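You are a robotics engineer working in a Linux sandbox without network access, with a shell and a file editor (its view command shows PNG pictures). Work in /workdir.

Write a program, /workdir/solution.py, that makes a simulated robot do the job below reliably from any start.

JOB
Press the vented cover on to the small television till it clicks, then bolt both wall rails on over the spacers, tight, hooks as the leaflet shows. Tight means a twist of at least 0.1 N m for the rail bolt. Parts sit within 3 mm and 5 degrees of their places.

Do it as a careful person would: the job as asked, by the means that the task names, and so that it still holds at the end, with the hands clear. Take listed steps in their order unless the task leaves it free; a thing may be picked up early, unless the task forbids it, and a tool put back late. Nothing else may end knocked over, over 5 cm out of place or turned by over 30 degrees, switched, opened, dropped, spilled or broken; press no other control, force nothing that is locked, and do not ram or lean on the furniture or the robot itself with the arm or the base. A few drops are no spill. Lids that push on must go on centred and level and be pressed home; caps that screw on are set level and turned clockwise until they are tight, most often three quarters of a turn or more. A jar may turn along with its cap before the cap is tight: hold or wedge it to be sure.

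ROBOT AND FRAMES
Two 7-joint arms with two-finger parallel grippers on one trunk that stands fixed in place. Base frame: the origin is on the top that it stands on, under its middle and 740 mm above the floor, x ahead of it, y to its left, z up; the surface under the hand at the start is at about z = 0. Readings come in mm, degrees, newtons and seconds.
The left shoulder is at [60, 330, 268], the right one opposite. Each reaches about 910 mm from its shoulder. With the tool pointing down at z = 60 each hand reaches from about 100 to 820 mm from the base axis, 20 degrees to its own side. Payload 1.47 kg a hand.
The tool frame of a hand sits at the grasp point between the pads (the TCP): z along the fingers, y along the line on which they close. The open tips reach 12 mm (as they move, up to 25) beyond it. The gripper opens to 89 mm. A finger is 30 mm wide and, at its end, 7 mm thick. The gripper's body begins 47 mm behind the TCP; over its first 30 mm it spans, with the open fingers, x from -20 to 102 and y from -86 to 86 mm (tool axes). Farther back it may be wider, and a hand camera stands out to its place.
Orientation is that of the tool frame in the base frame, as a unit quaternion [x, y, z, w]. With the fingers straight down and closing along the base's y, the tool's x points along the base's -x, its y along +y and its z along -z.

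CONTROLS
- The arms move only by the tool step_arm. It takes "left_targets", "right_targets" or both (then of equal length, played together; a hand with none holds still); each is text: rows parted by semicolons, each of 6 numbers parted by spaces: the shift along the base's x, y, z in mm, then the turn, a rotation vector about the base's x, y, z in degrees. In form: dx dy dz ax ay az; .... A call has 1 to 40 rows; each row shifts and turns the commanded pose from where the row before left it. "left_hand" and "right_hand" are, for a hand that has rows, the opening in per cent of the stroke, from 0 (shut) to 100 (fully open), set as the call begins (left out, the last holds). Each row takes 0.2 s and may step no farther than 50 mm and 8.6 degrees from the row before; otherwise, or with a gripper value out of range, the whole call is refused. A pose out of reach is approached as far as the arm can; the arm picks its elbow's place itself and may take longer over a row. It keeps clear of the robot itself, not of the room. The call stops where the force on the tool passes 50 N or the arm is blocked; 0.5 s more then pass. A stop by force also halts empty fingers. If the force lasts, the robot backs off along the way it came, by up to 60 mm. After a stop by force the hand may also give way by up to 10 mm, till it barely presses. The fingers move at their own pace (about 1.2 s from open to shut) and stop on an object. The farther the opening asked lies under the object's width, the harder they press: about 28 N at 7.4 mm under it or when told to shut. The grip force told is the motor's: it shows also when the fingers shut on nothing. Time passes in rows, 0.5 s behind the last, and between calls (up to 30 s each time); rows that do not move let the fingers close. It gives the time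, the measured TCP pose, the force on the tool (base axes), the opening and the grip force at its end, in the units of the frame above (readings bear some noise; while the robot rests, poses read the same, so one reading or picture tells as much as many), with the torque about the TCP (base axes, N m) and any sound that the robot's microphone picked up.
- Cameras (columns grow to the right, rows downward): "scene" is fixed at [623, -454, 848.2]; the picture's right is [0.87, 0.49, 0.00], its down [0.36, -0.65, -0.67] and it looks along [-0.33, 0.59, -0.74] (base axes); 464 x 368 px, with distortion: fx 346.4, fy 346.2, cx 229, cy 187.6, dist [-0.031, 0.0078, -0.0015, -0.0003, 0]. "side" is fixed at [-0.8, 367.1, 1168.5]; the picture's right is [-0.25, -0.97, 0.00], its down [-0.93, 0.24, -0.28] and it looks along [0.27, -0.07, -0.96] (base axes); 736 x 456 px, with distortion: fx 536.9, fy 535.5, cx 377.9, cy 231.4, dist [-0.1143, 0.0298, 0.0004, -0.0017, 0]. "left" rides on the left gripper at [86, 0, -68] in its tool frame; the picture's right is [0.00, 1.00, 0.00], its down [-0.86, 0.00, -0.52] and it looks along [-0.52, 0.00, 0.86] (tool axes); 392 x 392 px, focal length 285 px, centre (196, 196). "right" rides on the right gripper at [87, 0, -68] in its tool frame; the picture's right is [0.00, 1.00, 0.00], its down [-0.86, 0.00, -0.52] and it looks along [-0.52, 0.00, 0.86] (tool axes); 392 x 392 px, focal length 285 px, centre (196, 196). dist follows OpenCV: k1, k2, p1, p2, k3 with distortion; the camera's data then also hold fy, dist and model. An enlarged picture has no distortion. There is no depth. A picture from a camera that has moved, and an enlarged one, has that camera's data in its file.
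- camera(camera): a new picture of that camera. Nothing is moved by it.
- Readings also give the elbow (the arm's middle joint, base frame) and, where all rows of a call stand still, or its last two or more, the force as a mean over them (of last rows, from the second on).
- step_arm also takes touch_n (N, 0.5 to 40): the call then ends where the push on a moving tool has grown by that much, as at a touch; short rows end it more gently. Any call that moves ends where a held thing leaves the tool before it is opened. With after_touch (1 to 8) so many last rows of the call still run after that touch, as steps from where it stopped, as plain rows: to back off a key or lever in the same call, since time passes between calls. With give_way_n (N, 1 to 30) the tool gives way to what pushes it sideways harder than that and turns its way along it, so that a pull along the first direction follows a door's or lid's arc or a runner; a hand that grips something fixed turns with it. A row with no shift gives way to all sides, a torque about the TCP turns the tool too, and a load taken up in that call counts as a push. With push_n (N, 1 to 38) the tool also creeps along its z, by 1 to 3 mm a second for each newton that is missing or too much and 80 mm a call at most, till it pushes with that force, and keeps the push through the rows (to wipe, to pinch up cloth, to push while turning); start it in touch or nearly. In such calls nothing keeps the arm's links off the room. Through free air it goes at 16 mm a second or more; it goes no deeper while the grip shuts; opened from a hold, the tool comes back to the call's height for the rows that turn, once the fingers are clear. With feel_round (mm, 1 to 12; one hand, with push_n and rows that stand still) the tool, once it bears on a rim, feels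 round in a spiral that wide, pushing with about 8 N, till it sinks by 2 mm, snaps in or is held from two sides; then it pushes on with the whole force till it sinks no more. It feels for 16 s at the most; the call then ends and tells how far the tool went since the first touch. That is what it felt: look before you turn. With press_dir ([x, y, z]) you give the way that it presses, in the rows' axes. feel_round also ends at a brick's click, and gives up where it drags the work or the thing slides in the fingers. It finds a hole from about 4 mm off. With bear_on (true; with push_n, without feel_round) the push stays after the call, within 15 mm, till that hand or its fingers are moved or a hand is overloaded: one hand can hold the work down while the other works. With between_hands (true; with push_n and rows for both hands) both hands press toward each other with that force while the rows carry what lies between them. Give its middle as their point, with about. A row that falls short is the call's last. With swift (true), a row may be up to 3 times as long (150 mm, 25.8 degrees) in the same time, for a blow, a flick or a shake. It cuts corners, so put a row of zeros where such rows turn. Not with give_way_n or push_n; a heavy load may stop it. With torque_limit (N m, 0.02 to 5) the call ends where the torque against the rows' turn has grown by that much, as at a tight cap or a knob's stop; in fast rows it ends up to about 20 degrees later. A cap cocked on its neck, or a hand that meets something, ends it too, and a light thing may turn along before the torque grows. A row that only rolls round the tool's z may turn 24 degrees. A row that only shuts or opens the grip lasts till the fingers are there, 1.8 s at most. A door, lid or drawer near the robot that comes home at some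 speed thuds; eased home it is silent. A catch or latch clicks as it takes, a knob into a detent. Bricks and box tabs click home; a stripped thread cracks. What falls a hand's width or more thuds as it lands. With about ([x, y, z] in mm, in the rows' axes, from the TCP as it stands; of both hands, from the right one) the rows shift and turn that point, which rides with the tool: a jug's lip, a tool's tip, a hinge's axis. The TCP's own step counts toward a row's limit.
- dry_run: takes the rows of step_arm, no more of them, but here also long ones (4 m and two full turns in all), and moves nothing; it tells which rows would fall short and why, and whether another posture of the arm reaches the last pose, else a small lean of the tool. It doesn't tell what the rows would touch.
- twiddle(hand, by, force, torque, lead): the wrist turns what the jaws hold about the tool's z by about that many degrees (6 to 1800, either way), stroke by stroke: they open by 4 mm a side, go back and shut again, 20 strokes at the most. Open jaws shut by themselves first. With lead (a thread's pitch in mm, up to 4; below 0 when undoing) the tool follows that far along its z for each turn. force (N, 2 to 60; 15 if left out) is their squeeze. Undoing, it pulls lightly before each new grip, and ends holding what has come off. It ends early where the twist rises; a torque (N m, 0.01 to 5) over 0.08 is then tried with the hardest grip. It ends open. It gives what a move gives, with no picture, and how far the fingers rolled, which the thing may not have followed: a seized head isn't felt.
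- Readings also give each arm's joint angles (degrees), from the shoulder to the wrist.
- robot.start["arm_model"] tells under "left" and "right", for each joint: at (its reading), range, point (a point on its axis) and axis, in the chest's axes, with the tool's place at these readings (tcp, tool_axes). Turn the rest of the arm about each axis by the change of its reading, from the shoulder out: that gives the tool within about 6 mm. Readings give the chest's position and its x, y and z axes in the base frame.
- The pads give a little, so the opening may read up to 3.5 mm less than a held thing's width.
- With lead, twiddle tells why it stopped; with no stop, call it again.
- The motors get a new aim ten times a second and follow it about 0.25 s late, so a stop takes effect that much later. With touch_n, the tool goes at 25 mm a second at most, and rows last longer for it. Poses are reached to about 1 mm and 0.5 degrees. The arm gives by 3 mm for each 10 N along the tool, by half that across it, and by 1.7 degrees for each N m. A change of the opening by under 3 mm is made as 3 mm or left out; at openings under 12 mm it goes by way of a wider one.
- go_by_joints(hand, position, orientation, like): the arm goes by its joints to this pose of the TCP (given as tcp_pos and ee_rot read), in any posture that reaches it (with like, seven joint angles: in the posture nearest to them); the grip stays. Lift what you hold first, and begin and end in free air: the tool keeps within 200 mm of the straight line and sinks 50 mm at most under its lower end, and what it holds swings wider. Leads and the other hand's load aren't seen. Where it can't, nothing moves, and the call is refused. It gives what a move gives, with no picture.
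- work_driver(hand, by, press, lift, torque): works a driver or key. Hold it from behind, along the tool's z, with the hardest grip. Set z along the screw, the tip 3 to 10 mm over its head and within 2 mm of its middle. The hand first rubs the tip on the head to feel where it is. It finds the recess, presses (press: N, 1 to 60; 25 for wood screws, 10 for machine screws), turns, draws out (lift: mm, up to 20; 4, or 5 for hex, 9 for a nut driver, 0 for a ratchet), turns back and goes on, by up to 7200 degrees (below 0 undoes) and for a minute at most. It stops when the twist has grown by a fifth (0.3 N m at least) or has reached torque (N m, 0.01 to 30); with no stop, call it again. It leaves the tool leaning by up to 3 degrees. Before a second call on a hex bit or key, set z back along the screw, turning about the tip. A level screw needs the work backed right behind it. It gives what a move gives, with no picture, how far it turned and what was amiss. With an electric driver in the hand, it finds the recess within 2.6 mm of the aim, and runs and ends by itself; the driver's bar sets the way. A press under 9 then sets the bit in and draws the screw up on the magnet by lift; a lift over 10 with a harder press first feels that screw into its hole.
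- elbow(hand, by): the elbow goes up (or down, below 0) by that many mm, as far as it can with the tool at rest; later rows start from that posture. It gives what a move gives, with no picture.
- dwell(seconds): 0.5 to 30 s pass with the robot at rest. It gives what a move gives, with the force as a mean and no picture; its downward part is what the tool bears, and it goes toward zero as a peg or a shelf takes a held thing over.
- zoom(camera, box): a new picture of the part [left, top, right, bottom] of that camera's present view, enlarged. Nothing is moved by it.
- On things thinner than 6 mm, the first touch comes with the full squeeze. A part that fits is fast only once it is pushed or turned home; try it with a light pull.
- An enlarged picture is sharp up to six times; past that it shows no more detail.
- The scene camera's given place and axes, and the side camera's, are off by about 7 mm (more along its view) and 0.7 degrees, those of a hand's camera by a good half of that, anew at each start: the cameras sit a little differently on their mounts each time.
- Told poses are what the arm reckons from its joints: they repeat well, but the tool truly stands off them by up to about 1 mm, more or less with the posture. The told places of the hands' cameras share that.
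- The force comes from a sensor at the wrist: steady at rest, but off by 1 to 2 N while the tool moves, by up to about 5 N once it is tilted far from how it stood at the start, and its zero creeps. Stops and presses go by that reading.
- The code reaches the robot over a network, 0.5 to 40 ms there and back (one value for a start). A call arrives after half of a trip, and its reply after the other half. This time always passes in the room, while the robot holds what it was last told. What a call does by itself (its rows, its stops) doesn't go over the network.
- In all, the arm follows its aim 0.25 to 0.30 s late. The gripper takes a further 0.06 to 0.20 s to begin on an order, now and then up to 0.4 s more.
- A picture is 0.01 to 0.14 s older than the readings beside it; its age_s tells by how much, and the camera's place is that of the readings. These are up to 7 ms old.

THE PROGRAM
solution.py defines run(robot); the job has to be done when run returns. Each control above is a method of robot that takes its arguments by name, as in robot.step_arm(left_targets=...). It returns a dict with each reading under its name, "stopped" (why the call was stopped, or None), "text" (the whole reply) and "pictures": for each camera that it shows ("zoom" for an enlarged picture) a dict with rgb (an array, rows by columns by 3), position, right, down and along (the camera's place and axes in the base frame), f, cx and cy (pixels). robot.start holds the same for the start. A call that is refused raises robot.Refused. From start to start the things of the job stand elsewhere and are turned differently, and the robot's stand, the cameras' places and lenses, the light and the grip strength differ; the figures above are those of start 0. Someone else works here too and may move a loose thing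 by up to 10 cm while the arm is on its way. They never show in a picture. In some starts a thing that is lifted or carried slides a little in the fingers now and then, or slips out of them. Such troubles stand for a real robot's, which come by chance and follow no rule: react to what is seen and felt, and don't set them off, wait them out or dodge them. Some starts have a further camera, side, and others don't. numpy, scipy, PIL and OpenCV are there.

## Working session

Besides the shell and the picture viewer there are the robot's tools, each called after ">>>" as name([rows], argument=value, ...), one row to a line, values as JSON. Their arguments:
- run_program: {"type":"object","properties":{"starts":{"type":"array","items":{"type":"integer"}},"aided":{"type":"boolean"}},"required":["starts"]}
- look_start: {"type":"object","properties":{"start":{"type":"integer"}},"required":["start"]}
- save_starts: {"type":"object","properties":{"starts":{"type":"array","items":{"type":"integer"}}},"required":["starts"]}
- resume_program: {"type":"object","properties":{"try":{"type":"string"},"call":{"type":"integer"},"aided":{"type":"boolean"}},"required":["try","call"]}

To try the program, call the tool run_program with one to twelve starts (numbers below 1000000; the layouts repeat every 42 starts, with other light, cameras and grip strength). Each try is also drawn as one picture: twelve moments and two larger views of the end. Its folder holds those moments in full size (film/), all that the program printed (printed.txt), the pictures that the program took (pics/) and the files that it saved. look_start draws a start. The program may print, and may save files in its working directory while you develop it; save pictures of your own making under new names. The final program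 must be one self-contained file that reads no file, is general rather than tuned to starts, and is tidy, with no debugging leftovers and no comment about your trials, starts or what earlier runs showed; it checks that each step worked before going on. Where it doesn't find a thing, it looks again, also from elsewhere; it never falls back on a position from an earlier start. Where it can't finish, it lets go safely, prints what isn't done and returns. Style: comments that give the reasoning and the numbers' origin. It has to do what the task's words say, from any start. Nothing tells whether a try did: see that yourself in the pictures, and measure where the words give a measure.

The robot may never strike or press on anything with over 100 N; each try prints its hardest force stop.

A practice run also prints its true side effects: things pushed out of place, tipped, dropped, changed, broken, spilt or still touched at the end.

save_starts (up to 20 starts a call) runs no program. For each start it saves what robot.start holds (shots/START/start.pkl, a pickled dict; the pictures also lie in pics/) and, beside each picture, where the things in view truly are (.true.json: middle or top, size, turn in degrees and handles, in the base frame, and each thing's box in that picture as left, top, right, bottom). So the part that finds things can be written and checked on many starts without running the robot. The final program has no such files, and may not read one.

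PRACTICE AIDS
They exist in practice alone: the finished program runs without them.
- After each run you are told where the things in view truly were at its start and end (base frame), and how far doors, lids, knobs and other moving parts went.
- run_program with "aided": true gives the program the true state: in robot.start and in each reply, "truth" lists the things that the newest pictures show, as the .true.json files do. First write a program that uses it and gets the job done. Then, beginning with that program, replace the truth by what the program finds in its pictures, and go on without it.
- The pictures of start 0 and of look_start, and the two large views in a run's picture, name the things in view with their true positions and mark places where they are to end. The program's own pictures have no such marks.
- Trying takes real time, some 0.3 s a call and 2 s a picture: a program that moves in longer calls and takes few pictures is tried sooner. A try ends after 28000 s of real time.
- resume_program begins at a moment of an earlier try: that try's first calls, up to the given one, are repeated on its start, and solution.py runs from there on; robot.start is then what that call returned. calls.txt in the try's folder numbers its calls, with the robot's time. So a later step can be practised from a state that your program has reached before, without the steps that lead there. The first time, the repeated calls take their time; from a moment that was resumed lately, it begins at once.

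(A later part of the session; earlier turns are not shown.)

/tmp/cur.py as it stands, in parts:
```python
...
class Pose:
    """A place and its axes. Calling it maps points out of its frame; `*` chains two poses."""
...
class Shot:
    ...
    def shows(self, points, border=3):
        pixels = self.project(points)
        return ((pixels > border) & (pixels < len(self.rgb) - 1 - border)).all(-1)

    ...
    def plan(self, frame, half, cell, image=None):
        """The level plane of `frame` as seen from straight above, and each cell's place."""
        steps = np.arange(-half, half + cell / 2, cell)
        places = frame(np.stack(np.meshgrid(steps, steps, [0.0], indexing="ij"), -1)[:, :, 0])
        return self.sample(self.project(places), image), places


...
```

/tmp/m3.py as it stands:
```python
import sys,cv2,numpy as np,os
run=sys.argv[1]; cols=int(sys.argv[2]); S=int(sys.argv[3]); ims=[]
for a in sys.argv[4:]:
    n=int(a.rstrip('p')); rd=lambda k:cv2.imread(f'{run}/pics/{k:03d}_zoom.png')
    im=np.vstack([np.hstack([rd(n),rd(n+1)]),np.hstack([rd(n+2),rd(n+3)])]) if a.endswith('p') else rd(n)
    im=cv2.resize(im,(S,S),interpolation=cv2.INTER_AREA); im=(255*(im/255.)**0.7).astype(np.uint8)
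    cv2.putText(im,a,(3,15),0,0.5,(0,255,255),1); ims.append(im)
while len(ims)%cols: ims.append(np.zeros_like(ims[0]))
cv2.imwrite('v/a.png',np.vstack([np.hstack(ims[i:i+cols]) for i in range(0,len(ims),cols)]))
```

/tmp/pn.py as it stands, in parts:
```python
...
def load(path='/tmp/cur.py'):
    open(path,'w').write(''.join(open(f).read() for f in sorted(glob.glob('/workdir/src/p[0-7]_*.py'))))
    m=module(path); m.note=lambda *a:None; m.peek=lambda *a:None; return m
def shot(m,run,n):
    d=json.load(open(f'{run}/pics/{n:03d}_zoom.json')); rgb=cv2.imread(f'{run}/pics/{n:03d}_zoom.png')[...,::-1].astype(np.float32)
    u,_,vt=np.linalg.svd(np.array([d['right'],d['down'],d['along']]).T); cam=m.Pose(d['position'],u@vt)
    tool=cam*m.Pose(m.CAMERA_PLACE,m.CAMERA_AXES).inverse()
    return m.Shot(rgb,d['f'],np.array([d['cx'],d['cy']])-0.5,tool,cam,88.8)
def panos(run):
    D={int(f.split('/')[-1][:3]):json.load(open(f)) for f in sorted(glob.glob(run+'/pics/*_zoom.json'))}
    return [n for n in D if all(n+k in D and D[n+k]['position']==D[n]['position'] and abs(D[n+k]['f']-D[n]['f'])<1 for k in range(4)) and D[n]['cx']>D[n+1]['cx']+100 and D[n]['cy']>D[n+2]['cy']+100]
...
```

>>> run_program(starts=[418,419,420,421,422,423,424,425,426,427,428,429])

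```text
start 418: the program ran to its end; ended at 604 s after 416 calls; force stops 0; side effects: none; picture: runs/065_start418/film.png
truly, at the start (base frame, mm): rail spacer middle [411.0, 766.0, 7.0], turned 21.0 degrees; rail spacer middle [427.0, 726.0, 7.0], turned 69.0 degrees; rail spacer middle [358.0, 567.0, 7.0], turned -127.0 degrees; rail spacer middle [377.0, 664.0, 7.0], turned -151.0 degrees; short wall rail middle [231.0, -81.0, 13.0], turned 86.0 degrees; short wall rail middle [299.0, -147.0, 13.0], turned 87.0 degrees; vented cover middle [208.0, 577.0, 19.0], turned 160.0 degrees; rail bolt middle [456.0, -52.0, 13.0], turned 165.0 degrees; rail bolt middle [425.0, -230.0, 13.0], turned 37.0 degrees; rail bolt middle [403.0, -291.0, 13.0], turned -127.0 degrees; rail bolt middle [99.0, -93.0, 13.0], turned 167.0 degrees; electric cross screwdriver middle [553.0, -132.0, 159.0], turned -130.0 degrees; way bar (green end pushed in: it drives in; red: o middle [550.0, -129.0, 108.0], slid to 5.0 (shut -5.0, open 5.0); coin middle [120.0, 1002.0, 209.0], turned -90.0 degrees; small television middle [357.0, 210.0, 33.0], turned -90.0 degrees; electric cross screwdriver shaft middle [554.0, -133.0, 55.0], turned to 0.0 degrees (shut 0.0, open 360.0)
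truly, at the end (base frame, mm): rail spacer middle [301.0, 161.0, 62.0], turned -69.0 degrees; rail spacer middle [401.0, 160.0, 62.0], turned -7.0 degrees; rail spacer middle [401.0, 259.0, 62.0], turned -112.0 degrees; rail spacer middle [300.0, 260.0, 62.0], turned 76.0 degrees; short wall rail middle [351.0, 260.0, 82.0], turned -91.0 degrees; short wall rail middle [350.0, 160.0, 82.0], turned -90.0 degrees; vented cover middle [350.0, 210.0, 56.0], turned -90.0 degrees; rail bolt middle [300.0, 260.0, 62.0], turned 29.0 degrees; rail bolt middle [400.0, 160.0, 62.0], turned -37.0 degrees; rail bolt middle [300.0, 160.0, 62.0], turned -176.0 degrees; rail bolt middle [400.0, 260.0, 62.0], turned -105.0 degrees
truly, parts that move: way bar (green end pushed in: it drives in; red: o slides from -5 (shut) to 5 (open) mm: 5 at the start, 5 to 5 on the way, 5 at the end; electric cross screwdriver shaft turns from 0 (shut) to 360 (open) degrees: 0 at the start, -7672.1 to 0 on the way, -7672 at the end
Done: the cover is on and both rails are bolted tight.

start 419: the program ran to its end; ended at 605 s after 414 calls; force stops 0; side effects: none; picture: runs/065_start419/film.png
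truly, at the start (base frame, mm): rail spacer middle [358.0, 692.0, 7.0], turned -80.0 degrees; rail spacer middle [372.0, 606.0, 7.0], turned -169.0 degrees; rail spacer middle [418.0, 511.0, 7.0], turned -159.0 degrees; rail spacer middle [177.0, 437.0, 7.0], turned 82.0 degrees; short wall rail middle [91.0, -193.0, 13.0], turned 52.0 degrees; short wall rail middle [348.0, -120.0, 13.0], turned 79.0 degrees; vented cover middle [208.0, 641.0, 19.0], turned 52.0 degrees; rail bolt middle [125.0, 19.0, 13.0], turned 17.0 degrees; rail bolt middle [457.0, -193.0, 13.0], turned 45.0 degrees; rail bolt middle [355.0, -50.0, 13.0], turned 150.0 degrees; rail bolt middle [377.0, -348.0, 13.0], turned -93.0 degrees; electric cross screwdriver middle [515.0, -97.0, 159.0], turned -87.0 degrees; way bar (green end pushed in: it drives in; red: o middle [510.0, -97.0, 108.0], slid to 5.0 (shut -5.0, open 5.0); electric cross screwdriver shaft middle [516.0, -97.0, 55.0], turned to 0.0 degrees (shut 0.0, open 360.0); tool block middle [516.0, -97.0, 35.0], turned -87.0 degrees; leaflet middle [631.0, 210.0, 133.0], turned -90.0 degrees
truly, at the end (base frame, mm): rail spacer middle [300.0, 159.0, 62.0], turned -140.0 degrees; rail spacer middle [400.0, 160.0, 62.0], turned 86.0 degrees; rail spacer middle [300.0, 260.0, 62.0], turned 141.0 degrees; rail spacer middle [401.0, 259.0, 62.0], turned 52.0 degrees; short wall rail middle [350.0, 159.0, 82.0], turned -90.0 degrees; short wall rail middle [351.0, 259.0, 82.0], turned -91.0 degrees; vented cover middle [350.0, 210.0, 56.0], turned -90.0 degrees; rail bolt middle [400.0, 260.0, 62.0], turned -12.0 degrees; rail bolt middle [400.0, 160.0, 62.0], turned 71.0 degrees; rail bolt middle [300.0, 160.0, 62.0], turned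 -97.0 degrees
truly, parts that move: way bar (green end pushed in: it drives in; red: o slides from -5 (shut) to 5 (open) mm: 5 at the start, 5 to 5 on the way, 5 at the end; electric cross screwdriver shaft turns from 0 (shut) to 360 (open) degrees: 0 at the start, -7668.4 to 0 on the way, -7668.4 at the end
Done: the cover is on and both rails are bolted tight.

start 420: the program ran to its end; ended at 616 s after 459 calls; force stops 0; side effects: none; picture: runs/065_start420/film.png
truly, at the start (base frame, mm): rail spacer middle [448.0, 501.0, 7.0], turned 147.0 degrees; rail spacer middle [109.0, 399.0, 7.0], turned 117.0 degrees; rail spacer middle [419.0, 715.0, 7.0], turned -97.0 degrees; rail spacer middle [370.0, 727.0, 7.0], turned -1.0 degrees; short wall rail middle [330.0, -80.0, 13.0], turned -88.0 degrees; short wall rail middle [283.0, -153.0, 13.0], turned -102.0 degrees; vented cover middle [309.0, 559.0, 19.0], turned 99.0 degrees; rail bolt middle [227.0, -310.0, 13.0], turned 180.0 degrees; rail bolt middle [169.0, 4.0, 13.0], turned 62.0 degrees; rail bolt middle [477.0, -190.0, 13.0], turned 119.0 degrees; rail bolt middle [152.0, -133.0, 13.0], turned 131.0 degrees; electric cross screwdriver middle [620.0, -105.0, 159.0], turned -119.0 degrees; small television middle [357.0, 210.0, 33.0], turned -90.0 degrees; way bar (green end pushed in: it drives in; red: o middle [616.0, -103.0, 108.0], slid to 5.0 (shut -5.0, open 5.0); leaflet middle [631.0, 210.0, 133.0], turned -90.0 degrees; tool block middle [621.0, -105.0, 35.0], turned -119.0 degrees
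truly, at the end (base frame, mm): rail spacer middle [300.0, 260.0, 62.0], turned 86.0 degrees; rail spacer middle [400.0, 260.0, 62.0], turned 27.0 degrees; rail spacer middle [301.0, 160.0, 62.0], turned 172.0 degrees; rail spacer middle [400.0, 160.0, 62.0], turned -76.0 degrees; short wall rail middle [350.0, 259.0, 82.0], turned -90.0 degrees; short wall rail middle [350.0, 160.0, 82.0], turned -90.0 degrees; vented cover middle [350.0, 210.0, 56.0], turned -90.0 degrees; rail bolt middle [400.0, 160.0, 62.0], turned 104.0 degrees; rail bolt middle [400.0, 260.0, 62.0], turned -70.0 degrees
truly, parts that move: way bar (green end pushed in: it drives in; red: o slides from -5 (shut) to 5 (open) mm: 5 at the start, 5 to 5 on the way, 5 at the end; electric cross screwdriver shaft turns from 0 (shut) to 360 (open) degrees: 0 at the start, -7757.1 to 0 on the way, -7757.1 at the end
Done: the cover is on and both rails are bolted tight.

start 421: the program ran to its end; ended at 604 s after 429 calls; force stops 0; side effects: none; picture: runs/065_start421/film.png
truly, at the start (base frame, mm): rail spacer middle [365.0, 669.0, 7.0], turned 159.0 degrees; rail spacer middle [539.0, 448.0, 7.0], turned 27.0 degrees; rail spacer middle [485.0, 637.0, 7.0], turned 161.0 degrees; rail spacer middle [127.0, 443.0, 7.0], turned -172.0 degrees; short wall rail middle [210.0, -85.0, 13.0], turned -88.0 degrees; short wall rail middle [318.0, -145.0, 13.0], turned 92.0 degrees; vented cover middle [206.0, 605.0, 19.0], turned -70.0 degrees; rail bolt middle [107.0, 67.0, 13.0], turned -137.0 degrees; electric cross screwdriver middle [525.0, -151.0, 159.0], turned -112.0 degrees; way bar (green end pushed in: it drives in; red: o middle [520.0, -149.0,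 108.0], slid to 5.0 (shut -5.0, open 5.0); coin middle [120.0, 1002.0, 209.0], turned -90.0 degrees; coin middle [170.0, 992.0, 209.0], turned -90.0 degrees; electric cross screwdriver shaft middle [525.0, -151.0, 55.0], turned to 0.0 degrees (shut 0.0, open 360.0); tool block middle [526.0, -151.0, 35.0], turned -112.0 degrees; leaflet middle [631.0, 210.0, 133.0], turned -90.0 degrees; small television middle [357.0, 210.0, 33.0], turned -90.0 degrees
truly, at the end (base frame, mm): rail spacer middle [400.0, 159.0, 62.0], turned 84.0 degrees; rail spacer middle [401.0, 259.0, 62.0], turned -18.0 degrees; rail spacer middle [300.0, 160.0, 62.0], turned 67.0 degrees; rail spacer middle [299.0, 259.0, 62.0], turned 157.0 degrees; short wall rail middle [349.0, 159.0, 82.0], turned -90.0 degrees; short wall rail middle [350.0, 259.0, 82.0], turned -89.0 degrees; vented cover middle [350.0, 210.0, 56.0], turned -90.0 degrees; rail bolt middle [400.0, 260.0, 62.0], turned -140.0 degrees
truly, parts that move: way bar (green end pushed in: it drives in; red: o slides from -5 (shut) to 5 (open) mm: 5 at the start, 5 to 5 on the way, 5 at the end; electric cross screwdriver shaft turns from 0 (shut) to 360 (open) degrees: 0 at the start, -7677 to 0 on the way, -7677 at the end
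Done: the cover is on and both rails are bolted tight.

start 422: the program ran to its end; ended at 567 s after 396 calls; force stops 0; side effects: none; picture: runs/065_start422/film.png
truly, at the start (base frame, mm): rail spacer middle [406.0, 657.0, 7.0], turned 47.0 degrees; rail spacer middle [353.0, 520.0, 7.0], turned -51.0 degrees; rail spacer middle [403.0, 579.0, 7.0], turned -54.0 degrees; rail spacer middle [440.0, 556.0, 7.0], turned -172.0 degrees; short wall rail middle [315.0, -86.0, 13.0], turned -88.0 degrees; short wall rail middle [327.0, -164.0, 13.0], turned 90.0 degrees; vented cover middle [198.0, 563.0, 19.0], turned 117.0 degrees; rail bolt middle [378.0, -326.0, 13.0], turned 105.0 degrees; rail bolt middle [328.0, -290.0, 13.0], turned 96.0 degrees; rail bolt middle [335.0, -323.0, 13.0], turned -32.0 degrees; rail bolt middle [141.0, -68.0, 13.0], turned 54.0 degrees; electric cross screwdriver middle [507.0, -171.0, 159.0], turned -106.0 degrees; way bar (green end pushed in: it drives in; red: o middle [503.0, -170.0, 108.0], slid to 5.0 (shut -5.0, open 5.0); cross screwdriver middle [540.0, 583.0, 15.0], turned -119.0 degrees; electric cross screwdriver shaft middle [508.0, -171.0, 55.0], turned to 0.0 degrees (shut 0.0, open 360.0); leaflet middle [631.0, 210.0, 133.0], turned -90.0 degrees
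truly, at the end (base frame, mm): rail spacer middle [300.0, 160.0, 62.0], turned -13.0 degrees; rail spacer middle [400.0, 260.0, 62.0], turned -141.0 degrees; rail spacer middle [300.0, 260.0, 62.0], turned -143.0 degrees; rail spacer middle [401.0, 160.0, 62.0], turned 113.0 degrees; short wall rail middle [350.0, 260.0, 82.0], turned -90.0 degrees; short wall rail middle [350.0, 160.0, 82.0], turned -90.0 degrees; vented cover middle [350.0, 210.0, 56.0], turned -90.0 degrees; rail bolt middle [300.0, 260.0, 62.0], turned 6.0 degrees; rail bolt middle [400.0, 260.0, 62.0], turned -78.0 degrees
truly, parts that move: way bar (green end pushed in: it drives in; red: o slides from -5 (shut) to 5 (open) mm: 5 at the start, 5 to 5 on the way, 5 at the end; electric cross screwdriver shaft turns from 0 (shut) to 360 (open) degrees: 0 at the start, -8545.9 to 0 on the way, -8545.8 at the end
Done: the cover is on and both rails are bolted tight.

start 423: the program ran to its end; ended at 565 s after 406 calls; force stops 0; side effects: none; picture: runs/065_start423/film.png
truly, at the start (base frame, mm): rail spacer middle [438.0, 248.0, 7.0], turned 95.0 degrees; rail spacer middle [330.0, 202.0, 7.0], turned 22.0 degrees; rail spacer middle [379.0, 316.0, 7.0], turned 42.0 degrees; rail spacer middle [543.0, 353.0, 7.0], turned 90.0 degrees; short wall rail middle [316.0, -484.0, 13.0], turned -87.0 degrees; short wall rail middle [357.0, -546.0, 13.0], turned 86.0 degrees; vented cover middle [192.0, 155.0, 19.0], turned 18.0 degrees; rail bolt middle [165.0, -531.0, 13.0], turned -178.0 degrees; rail bolt middle [447.0, -442.0, 13.0], turned -117.0 degrees; rail bolt middle [410.0, -601.0, 13.0], turned -112.0 degrees; rail bolt middle [460.0, -608.0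, 13.0], turned -19.0 degrees; cross screwdriver middle [523.0, 169.0, 15.0], turned -105.0 degrees; leaflet middle [631.0, -190.0, 133.0], turned -90.0 degrees; small television middle [357.0, -190.0, 33.0], turned -90.0 degrees; electric cross screwdriver middle [527.0, -541.0, 159.0], turned -100.0 degrees; way bar (green end pushed in: it drives in; red: o middle [523.0, -540.0, 108.0], slid to 5.0 (shut -5.0, open 5.0)
truly, at the end (base frame, mm): rail spacer middle [400.0, -240.0, 62.0], turned 50.0 degrees; rail spacer middle [400.0, -140.0, 62.0], turned -53.0 degrees; rail spacer middle [300.0, -140.0, 62.0], turned -63.0 degrees; rail spacer middle [299.0, -239.0, 62.0], turned 79.0 degrees; short wall rail middle [350.0, -139.0, 82.0], turned -90.0 degrees; short wall rail middle [350.0, -240.0, 82.0], turned -91.0 degrees; vented cover middle [350.0, -189.0, 56.0], turned -90.0 degrees; rail bolt middle [300.0, -139.0, 62.0], turned 166.0 degrees; coin middle [120.0, 602.0, 209.0], turned -90.0 degrees
truly, parts that move: way bar (green end pushed in: it drives in; red: o slides from -5 (shut) to 5 (open) mm: 5 at the start, 5 to 5 on the way, 5 at the end; electric cross screwdriver shaft turns from 0 (shut) to 360 (open) degrees: 0 at the start, -7635.7 to 0 on the way, -7635.7 at the end
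Done: the cover is on and both rails are bolted tight.

start 424: the program ran to its end; ended at 611 s after 436 calls; force stops 0; side effects: none; picture: runs/065_start424/film.png
truly, at the start (base frame, mm): rail spacer middle [379.0, 564.0, 7.0], turned -138.0 degrees; rail spacer middle [374.0, 701.0, 7.0], turned -26.0 degrees; rail spacer middle [426.0, 675.0, 7.0], turned -62.0 degrees; rail spacer middle [335.0, 486.0, 7.0], turned -32.0 degrees; short wall rail middle [264.0, -61.0, 13.0], turned -90.0 degrees; short wall rail middle [349.0, -154.0, 13.0], turned 94.0 degrees; vented cover middle [201.0, 567.0, 19.0], turned -178.0 degrees; rail bolt middle [503.0, -295.0, 13.0], turned 141.0 degrees; rail bolt middle [95.0, -72.0, 13.0], turned -61.0 degrees; rail bolt middle [93.0, -201.0, 13.0], turned -75.0 degrees; rail bolt middle [538.0, -251.0, 13.0], turned -28.0 degrees; electric cross screwdriver middle [564.0, -123.0, 159.0], turned -104.0 degrees; job card middle [-20.0, 1032.0, 208.0], turned 0.0 degrees; small television middle [357.0, 210.0, 33.0], turned -90.0 degrees; way bar (green end pushed in: it drives in; red: o middle [560.0, -121.0, 108.0], slid to 5.0 (shut -5.0, open 5.0); leaflet middle [631.0, 210.0, 133.0], turned -90.0 degrees
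truly, at the end (base frame, mm): rail spacer middle [400.0, 160.0, 62.0], turned 177.0 degrees; rail spacer middle [400.0, 259.0, 62.0], turned -85.0 degrees; rail spacer middle [300.0, 161.0, 62.0], turned -153.0 degrees; rail spacer middle [300.0, 260.0, 62.0], turned -77.0 degrees; short wall rail middle [350.0, 259.0, 82.0], turned -90.0 degrees; short wall rail middle [350.0, 160.0, 82.0], turned -90.0 degrees; vented cover middle [350.0, 210.0, 56.0], turned -90.0 degrees
truly, parts that move: way bar (green end pushed in: it drives in; red: o slides from -5 (shut) to 5 (open) mm: 5 at the start, 5 to 5 on the way, 5 at the end; electric cross screwdriver shaft turns from 0 (shut) to 360 (open) degrees: 0 at the start, -8693.1 to 0 on the way, -8693.1 at the end
Done: the cover is on and both rails are bolted tight.

start 425: the program ran to its end; ended at 583 s after 424 calls; force stops 0; side effects: none; picture: runs/065_start425/film.png
truly, at the start (base frame, mm): rail spacer middle [387.0, 661.0, 7.0], turned -140.0 degrees; rail spacer middle [473.0, 513.0, 7.0], turned 98.0 degrees; rail spacer middle [328.0, 728.0, 7.0], turned -126.0 degrees; rail spacer middle [406.0, 504.0, 7.0], turned -6.0 degrees; short wall rail middle [63.0, -154.0, 13.0], turned 9.0 degrees; short wall rail middle [146.0, 83.0, 13.0], turned 15.0 degrees; vented cover middle [267.0, 601.0, 19.0], turned -99.0 degrees; rail bolt middle [366.0, -271.0, 13.0], turned -158.0 degrees; rail bolt middle [340.0, -165.0, 13.0], turned -49.0 degrees; rail bolt middle [274.0, -139.0, 13.0], turned -54.0 degrees; electric cross screwdriver middle [429.0, -122.0, 159.0], turned -63.0 degrees; way bar (green end pushed in: it drives in; red: o middle [425.0, -124.0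, 108.0], slid to 5.0 (shut -5.0, open 5.0); electric cross screwdriver shaft middle [430.0, -121.0, 55.0], turned to 0.0 degrees (shut 0.0, open 360.0); tool block middle [430.0, -121.0, 35.0], turned -63.0 degrees; coin middle [170.0, 992.0, 209.0], turned -90.0 degrees; leaflet middle [631.0, 210.0, 133.0], turned -90.0 degrees
truly, at the end (base frame, mm): rail spacer middle [401.0, 159.0, 62.0], turned 145.0 degrees; rail spacer middle [301.0, 260.0, 62.0], turned 38.0 degrees; rail spacer middle [301.0, 160.0, 62.0], turned 129.0 degrees; rail spacer middle [401.0, 260.0, 62.0], turned -51.0 degrees; short wall rail middle [350.0, 260.0, 82.0], turned -90.0 degrees; short wall rail middle [351.0, 159.0, 82.0], turned -90.0 degrees; vented cover middle [350.0, 210.0, 56.0], turned -90.0 degrees; rail bolt middle [300.0, 160.0, 62.0], turned -122.0 degrees; rail bolt middle [400.0, 160.0, 62.0], turned -141.0 degrees; rail bolt middle [400.0, 260.0, 62.0], turned -16.0 degrees
truly, parts that move: way bar (green end pushed in: it drives in; red: o slides from -5 (shut) to 5 (open) mm: 5 at the start, 5 to 5 on the way, 5 at the end; electric cross screwdriver shaft turns from 0 (shut) to 360 (open) degrees: 0 at the start, -7703.5 to 0 on the way, -7703.5 at the end
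Done: the cover is on and both rails are bolted tight.

start 426: the program ran to its end; ended at 772 s after 702 calls; force stops 0; side effects: none; picture: runs/065_start426/film.png
truly, at the start (base frame, mm): rail spacer middle [342.0, 402.0, 7.0], turned -116.0 degrees; rail spacer middle [433.0, 428.0, 7.0], turned 116.0 degrees; rail spacer middle [196.0, 388.0, 7.0], turned 175.0 degrees; rail spacer middle [127.0, 269.0, 7.0], turned -129.0 degrees; short wall rail middle [302.0, -189.0, 13.0], turned -92.0 degrees; short wall rail middle [432.0, -412.0, 13.0], turned -71.0 degrees; vented cover middle [274.0, 550.0, 19.0], turned -62.0 degrees; rail bolt middle [364.0, -243.0, 13.0], turned -122.0 degrees; rail bolt middle [397.0, -285.0, 13.0], turned -10.0 degrees; rail bolt middle [129.0, -49.0, 13.0], turned -146.0 degrees; leaflet middle [631.0, 110.0, 133.0], turned -90.0 degrees; electric cross screwdriver middle [538.0, -242.0, 159.0], turned -65.0 degrees; cross screwdriver middle [575.0, 459.0, 15.0], turned -68.0 degrees; small television middle [357.0, 110.0, 33.0], turned -90.0 degrees; way bar (green end pushed in: it drives in; red: o middle [534.0, -244.0, 108.0], slid to 5.0 (shut -5.0, open 5.0); electric cross screwdriver shaft middle [538.0, -242.0, 55.0], turned to 0.0 degrees (shut 0.0, open 360.0)
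truly, at the end (base frame, mm): rail spacer middle [400.0, 60.0, 62.0], turned -147.0 degrees; rail spacer middle [300.0, 60.0, 62.0], turned 11.0 degrees; rail spacer middle [299.0, 161.0, 62.0], turned 108.0 degrees; rail spacer middle [401.0, 160.0, 62.0], turned -129.0 degrees; short wall rail middle [350.0, 60.0, 82.0], turned -90.0 degrees; short wall rail middle [346.0, 165.0, 82.0], turned -92.0 degrees; vented cover middle [350.0, 110.0, 56.0], turned -90.0 degrees; rail bolt middle [375.0, -227.0, 4.0], turned -36.0 degrees; rail bolt middle [400.0, 60.0, 67.0], turned 37.0 degrees; rail bolt middle [134.0, -55.0, 13.0], turned -44.0 degrees; coin middle [170.0, 892.0, 209.0], turned -90.0 degrees
truly, parts that move: way bar (green end pushed in: it drives in; red: o slides from -5 (shut) to 5 (open) mm: 5 at the start, 5 to 5 on the way, 5 at the end; electric cross screwdriver shaft turns from 0 (shut) to 360 (open) degrees: 0 at the start, 0 to 0 on the way, 0 at the end
Stopped, as the slot for the bolt is not where it was. Not done: put in bolt 3, put in bolt 4, tighten bolt 1, tighten bolt 2, tighten bolt 3, tighten bolt 4, put the driver back

start 427: the program ran to its end; ended at 609 s after 442 calls; force stops 0; side effects: none; picture: runs/065_start427/film.png
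truly, at the start (base frame, mm): rail spacer middle [308.0, 701.0, 7.0], turned -52.0 degrees; rail spacer middle [390.0, 476.0, 7.0], turned -38.0 degrees; rail spacer middle [400.0, 595.0, 7.0], turned -77.0 degrees; rail spacer middle [458.0, 568.0, 7.0], turned -77.0 degrees; short wall rail middle [306.0, -89.0, 13.0], turned -91.0 degrees; short wall rail middle [332.0, -154.0, 13.0], turned 98.0 degrees; vented cover middle [177.0, 546.0, 19.0], turned 83.0 degrees; rail bolt middle [527.0, -238.0, 13.0], turned -45.0 degrees; rail bolt middle [322.0, -304.0, 13.0], turned -133.0 degrees; electric cross screwdriver middle [522.0, -132.0, 159.0], turned -60.0 degrees; way bar (green end pushed in: it drives in; red: o middle [518.0, -134.0, 108.0], slid to 5.0 (shut -5.0, open 5.0); coin middle [170.0, 992.0, 209.0], turned -90.0 degrees; small television middle [357.0, 210.0, 33.0], turned -90.0 degrees; electric cross screwdriver shaft middle [523.0, -131.0, 55.0], turned to 0.0 degrees (shut 0.0, open 360.0); tool block middle [523.0, -131.0, 35.0], turned -60.0 degrees; leaflet middle [631.0, 210.0, 133.0], turned -90.0 degrees
truly, at the end (base frame, mm): rail spacer middle [299.0, 159.0, 62.0], turned -113.0 degrees; rail spacer middle [400.0, 259.0, 62.0], turned -83.0 degrees; rail spacer middle [300.0, 260.0, 62.0], turned 166.0 degrees; rail spacer middle [401.0, 159.0, 62.0], turned 163.0 degrees; short wall rail middle [349.0, 260.0, 82.0], turned -90.0 degrees; short wall rail middle [350.0, 159.0, 82.0], turned -90.0 degrees; vented cover middle [350.0, 210.0, 56.0], turned -90.0 degrees; rail bolt middle [300.0, 160.0, 62.0], turned -28.0 degrees; rail bolt middle [400.0, 160.0, 62.0], turned -122.0 degrees
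truly, parts that move: way bar (green end pushed in: it drives in; red: o slides from -5 (shut) to 5 (open) mm: 5 at the start, 5 to 5 on the way, 5 at the end; electric cross screwdriver shaft turns from 0 (shut) to 360 (open) degrees: 0 at the start, -7757.1 to 0 on the way, -7757.1 at the end
Done: the cover is on and both rails are bolted tight.

start 428: the program ran to its end; ended at 596 s after 437 calls; force stops 0; side effects: none; picture: runs/065_start428/film.png
truly, at the start (base frame, mm): rail spacer middle [525.0, 399.0, 7.0], turned -119.0 degrees; rail spacer middle [468.0, 482.0, 7.0], turned -14.0 degrees; rail spacer middle [342.0, 379.0, 7.0], turned 114.0 degrees; rail spacer middle [372.0, 527.0, 7.0], turned 147.0 degrees; short wall rail middle [266.0, -215.0, 13.0], turned -103.0 degrees; short wall rail middle [415.0, -399.0, 13.0], turned 71.0 degrees; vented cover middle [164.0, 545.0, 19.0], turned -167.0 degrees; rail bolt middle [411.0, -176.0, 13.0], turned -26.0 degrees; rail bolt middle [419.0, -239.0, 13.0], turned 161.0 degrees; rail bolt middle [438.0, -313.0, 13.0], turned -4.0 degrees; rail bolt middle [117.0, -155.0, 13.0], turned 49.0 degrees; electric cross screwdriver middle [528.0, -199.0, 159.0], turned -119.0 degrees; way bar (green end pushed in: it drives in; red: o middle [524.0, -197.0, 108.0], slid to 5.0 (shut -5.0, open 5.0); cross screwdriver middle [590.0, 480.0, 15.0], turned -86.0 degrees; leaflet middle [627.0, 124.0, 133.0], turned -89.0 degrees; electric cross screwdriver shaft middle [528.0, -199.0, 55.0], turned to 0.0 degrees (shut 0.0, open 360.0)
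truly, at the end (base frame, mm): rail spacer middle [300.0, 60.0, 62.0], turned -179.0 degrees; rail spacer middle [401.0, 59.0, 62.0], turned 0.0 degrees; rail spacer middle [400.0, 159.0, 62.0], turned 128.0 degrees; rail spacer middle [300.0, 159.0, 62.0], turned 109.0 degrees; short wall rail middle [350.0, 160.0, 82.0], turned -90.0 degrees; short wall rail middle [350.0, 60.0, 82.0], turned -90.0 degrees; vented cover middle [350.0, 110.0, 56.0], turned -90.0 degrees; rail bolt middle [300.0, 160.0, 62.0], turned -154.0 degrees; rail bolt middle [400.0, 60.0, 62.0], turned 98.0 degrees; rail bolt middle [300.0, 60.0, 62.0], turned -21.0 degrees; rail bolt middle [400.0, 160.0, 62.0], turned -99.0 degrees; coin middle [170.0, 892.0, 209.0], turned -90.0 degrees; coin middle [120.0, 902.0, 209.0], turned -90.0 degrees
truly, parts that move: way bar (green end pushed in: it drives in; red: o slides from -5 (shut) to 5 (open) mm: 5 at the start, 5 to 5 on the way, 5 at the end; electric cross screwdriver shaft turns from 0 (shut) to 360 (open) degrees: 0 at the start, -7696.1 to 0 on the way, -7696.1 at the end
Done: the cover is on and both rails are bolted tight.

start 429: the program ran to its end; ended at 591 s after 422 calls; force stops 0; side effects: none; picture: runs/065_start429/film.png
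truly, at the start (base frame, mm): rail spacer middle [376.0, 497.0, 7.0], turned -127.0 degrees; rail spacer middle [484.0, 488.0, 7.0], turned 52.0 degrees; rail spacer middle [415.0, 525.0, 7.0], turned -123.0 degrees; rail spacer middle [508.0, 430.0, 7.0], turned 166.0 degrees; short wall rail middle [219.0, -482.0, 13.0], turned 60.0 degrees; short wall rail middle [279.0, -357.0, 13.0], turned 88.0 degrees; vented cover middle [229.0, 422.0, 19.0], turned -69.0 degrees; rail bolt middle [209.0, -276.0, 13.0], turned -89.0 degrees; rail bolt middle [426.0, -410.0, 13.0], turned 131.0 degrees; rail bolt middle [403.0, -289.0, 13.0], turned -120.0 degrees; electric cross screwdriver middle [511.0, -334.0, 159.0], turned -99.0 degrees; cross screwdriver middle [621.0, 363.0, 15.0], turned -60.0 degrees; leaflet middle [631.0, 10.0, 133.0], turned -90.0 degrees; small television middle [357.0, 10.0, 33.0], turned -90.0 degrees; tool block middle [512.0, -334.0, 35.0], turned -99.0 degrees
truly, at the end (base frame, mm): rail spacer middle [300.0, 59.0, 62.0], turned 143.0 degrees; rail spacer middle [400.0, -40.0, 62.0], turned -38.0 degrees; rail spacer middle [400.0, 59.0, 62.0], turned 117.0 degrees; rail spacer middle [299.0, -40.0, 62.0], turned 62.0 degrees; short wall rail middle [349.0, -40.0, 82.0], turned -90.0 degrees; short wall rail middle [350.0, 60.0, 82.0], turned -90.0 degrees; vented cover middle [350.0, 10.0, 56.0], turned -90.0 degrees; rail bolt middle [300.0, -40.0, 62.0], turned -171.0 degrees; rail bolt middle [400.0, -40.0, 62.0], turned -164.0 degrees; coin middle [170.0, 792.0, 209.0], turned -90.0 degrees; coin middle [120.0, 802.0, 209.0], turned -90.0 degrees
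truly, parts that move: way bar (green end pushed in: it drives in; red: o slides from -5 (shut) to 5 (open) mm: 5 at the start, 5 to 5 on the way, 5 at the end; electric cross screwdriver shaft turns from 0 (shut) to 360 (open) degrees: 0 at the start, -7575.7 to 0 on the way, -7575.7 at the end
Done: the cover is on and both rails are bolted tight.
```

```bash
cd /workdir; awk '{printf "%s:%s:%s ", $1,$2,substr($4,1,2)}' runs/065_start426/calls.txt | cut -c2400-6000; echo; cat > /tmp/w2.py <<'E'
import sys; sys.path.insert(0,'/tmp')
from pn import *
m=load(); run=sys.argv[1]; P=np.array([float(x) for x in sys.argv[2].split(',')]); a0,a1=int(sys.argv[3]),int(sys.argv[4]); half=float(sys.argv[5]); ims=[]
for f in sorted(glob.glob(run+'/pics/*_zoom.json')):
    n=int(f.split('/')[-1][:3])
    if not a0<=n<=a1: continue
    s=shot(m,run,n)
    if not s.shows(P): continue
    v,_=s.plan(m.Pose(P),half,half/100); c=np.nan_to_num(v[::-1,::-1,::-1]).clip(0,255)[:200,:200]; c=np.ascontiguousarray((255*(c/255.)**0.6).astype(np.uint8))
    cv2.drawMarker(c,(100,100),(0,0,255),0,8); cv2.putText(c,f'{n}',(3,15),0,0.5,(0,255,255),1); ims.append(c)
print(len(ims)); ims=ims[:24]; cols=6
while len(ims)%cols: ims.append(np.zeros_like(ims[0]))
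cv2.imwrite('v/a.png',np.vstack([np.hstack(ims[i:i+cols]) for i in range(0,len(ims),cols)]))
E
python3 /tmp/w2.py runs/065_start426 300,160,71 190 400 30
```

```text
 200:241.9:zo 201:242.1:dr 202:243.3:st 203:243.3:zo 204:244.3:st 205:246.3:st 206:247.6:st 207:247.7:zo 208:249.1:st 209:249.1:zo 210:250.8:go 211:250.8:zo 212:250.9:zo 213:252.1:st 214:255.6:st 215:256.8:st 216:258.1:st 217:258.2:zo 218:260.7:go 219:262.9:go 220:265.1:go 221:266.5:go 222:266.5:zo 223:267.7:zo 224:267.8:dr 225:270.0:st 226:270.0:zo 227:271.0:st 228:273.4:st 229:274.8:st 230:276.5:st 231:276.6:zo 232:278.6:go 233:280.1:go 234:281.7:go 235:281.7:zo 236:282.9:st 237:283.0:zo 238:284.2:st 239:285.3:st 240:286.3:st 241:290.1:st 242:291.1:st 243:292.9:st 244:292.9:zo 245:292.9:zo 246:294.4:st 247:295.9:st 248:297.1:st 249:298.5:st 250:299.4:st 251:300.4:st 252:301.4:st 253:302.4:st 254:303.3:st 255:306.5:st 256:307.8:st 257:309.6:st 258:309.6:zo 259:309.7:zo 260:312.2:go 261:313.6:go 262:313.6:zo 263:315.1:zo 264:315.2:dr 265:317.4:st 266:317.4:zo 267:318.6:st 268:319.8:st 269:319.8:zo 270:322.9:go 271:324.2:st 272:324.2:zo 273:324.3:zo 274:324.3:zo 275:324.4:zo 276:330.4:go 277:330.4:zo 278:331.6:zo 279:331.7:dr 280:333.1:st 281:333.1:zo 282:334.2:st 283:336.5:st 284:337.7:st 285:339.5:st 286:339.5:zo 287:341.6:go 288:341.7:zo 289:343.7:st 290:343.7:zo 291:344.9:st 292:346.1:st 293:350.0:st 294:351.4:st 295:353.1:st 296:353.2:zo 297:353.2:zo 298:355.8:go 299:358.4:go 300:358.4:zo 301:359.3:zo 302:359.4:dr 303:360.5:st 304:360.5:zo 305:361.6:st 306:363.5:st 307:364.9:st 308:364.9:zo 309:366.3:st 310:366.3:zo 311:368.8:go 312:371.4:go 313:371.4:zo 314:373.2:st 315:373.2:zo 316:374.4:st 317:375.4:st 318:376.4:st 319:377.4:st 320:378.3:st 321:382.7:st 322:383.7:st 323:384.8:st 324:384.9:zo 325:389.4:go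 326:389.4:zo 327:390.7:zo 328:390.8:dr 329:391.9:st 330:392.0:zo 331:393.0:st 332:394.0:st 333:394.9:st 334:395.9:st 335:396.9:st 336:398.8:st 337:400.2:st 338:400.2:zo 339:401.6:st 340:401.6:zo 341:404.0:go 342:404.1:zo 343:404.1:zo 344:405.9:st 345:410.1:st 346:411.6:st 347:413.0:st 348:413.0:zo 349:415.3:go 350:415.3:zo 351:416.6:zo 352:416.6:dr 353:417.8:st 354:417.8:zo 355:418.8:st 356:419.8:st 357:420.8:st 358:421.7:st 359:422.7:st 360:424.7:st 361:426.2:st 362:426.3:zo 363:427.7:st 364:427.7:zo 365:430.3:go 366:430.3:zo 367:430.4:zo 368:431.4:st 369:433.1:st 370:434.1:st 371:435.1:st 372:436.1:st 373:438.0:st 374:455.1:st 375:456.9:st 376:458.3:st 377:459.1:go 378:459.2:zo 379:459.2:zo 380:461.0:go 381:462.8:go 382:465.2:go 383:467.1:go 384:468.9:go 385:470.5:st 386:470.5:zo 387:470.6:zo 388:470.6:zo 389:470.6:zo 390:470.9:zo 391:471.0:zo 392:471.1:zo 393:471.2:zo 394:472.6:go 395:472.7:zo 396:472.7:zo 397:472.7:zo 398:472.8:zo 399:473.6:zo 400:473.7:zo 401:473.8:zo 402:473.9:zo 403:475.8:go 404:477.7:go 405:480.7:go 406:483.1:go 407:483.1:zo 408:484.4:st 409:486.3:st 410:487.5:st 411:488.9:st 412:490.6:st 413:492.0:st 414:499.0:go 415:499.0:zo 416:500.2:zo 417:502.7:st 418:503.6:st 419:510.1:go 420:510.2:zo 421:511.1:zo 422:511.2:dr 423:512.4:st 424:512.4:zo 425:513.4:st 426:514.4:st 427:517.2:st 428:518.5:st 429:518.6:zo 430:520.0:st 431:520.0:zo 432:521.9:go 433:522.0:zo 434:522.1:zo 435:523.9:st 436:524.9:st 437:526.7:go 438:529.2:go 439:531.6:go 440:533.5:go 441:535.4:go 442:535.4:zo 443:535.4:zo 444:535.5:zo 445:535.5:zo 446:535.8:zo 447:535.9:zo 448:536.0:zo 449:536.0:zo 450:537.5:go 451:537.5:zo 452:537.6:zo 453:537.6:zo 454:537.7:zo 455:538.7:zo 456:538.7:zo 457:538.8:zo 458:538.9:zo 459:540.8:go 460:542.7:go 461:544.5:go 462:546.3:go 463:548.8:go 464:548.8:zo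 465:548.9:zo 466:551.5:st 467:552.5:st 468:555.0:go 469:557.5:go 470:559.9:go 471:561.8:go 472:563.6:go 473:563.6:zo 474:563.7:zo 475:563.7:zo 476:563.8:zo

7
```

View /workdir/v/a.png

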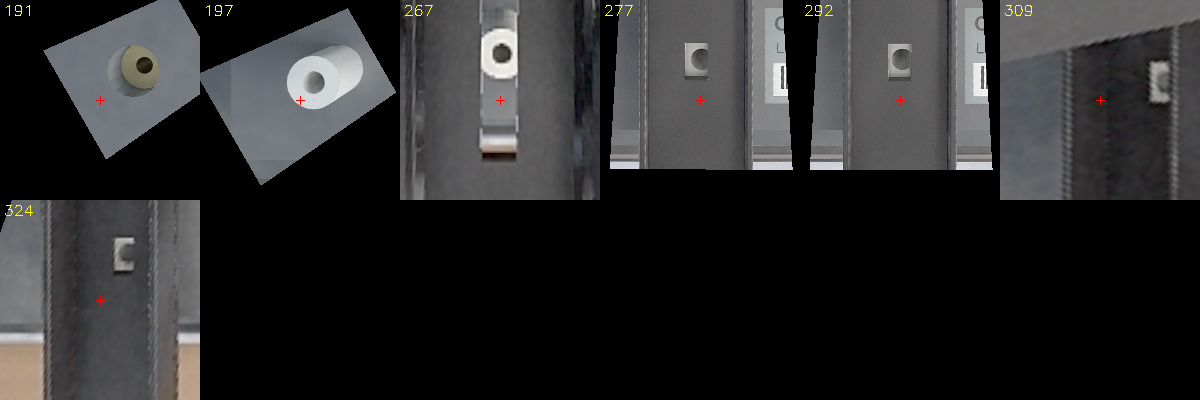

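```bash
cd /workdir && python3 - <<'E'
import json,glob
Z=[int(l.split()[0]) for l in open('runs/065_start426/calls.txt') if l.split()[3]=='zoom']
P=sorted(int(f.split('/')[-1][:3]) for f in glob.glob('runs/065_start426/pics/*_zoom.json'))
M=dict(zip(Z,P)); print(len(Z),len(P)); print([(c,M[c]) for c in Z if 345<c<435])
open('/tmp/args','w').write(' '.join(str(M[c]) for c in Z if 349<c<380 or 414<c<435))
E
python3 /tmp/m3.py runs/065_start426 6 215 $(cat /tmp/args)
```

```text
308 308
[(348, 387), (350, 390), (351, 391), (354, 394), (362, 402), (364, 404), (366, 406), (367, 407), (378, 419), (379, 420), (386, 428), (387, 429), (388, 430), (389, 431), (390, 432), (391, 433), (392, 434), (393, 435), (395, 437), (396, 438), (397, 439), (398, 440), (399, 441), (400, 442), (401, 443), (402, 444), (407, 449), (415, 458), (416, 459), (420, 463), (421, 464), (424, 467), (429, 473), (431, 475), (433, 477), (434, 478)]
```

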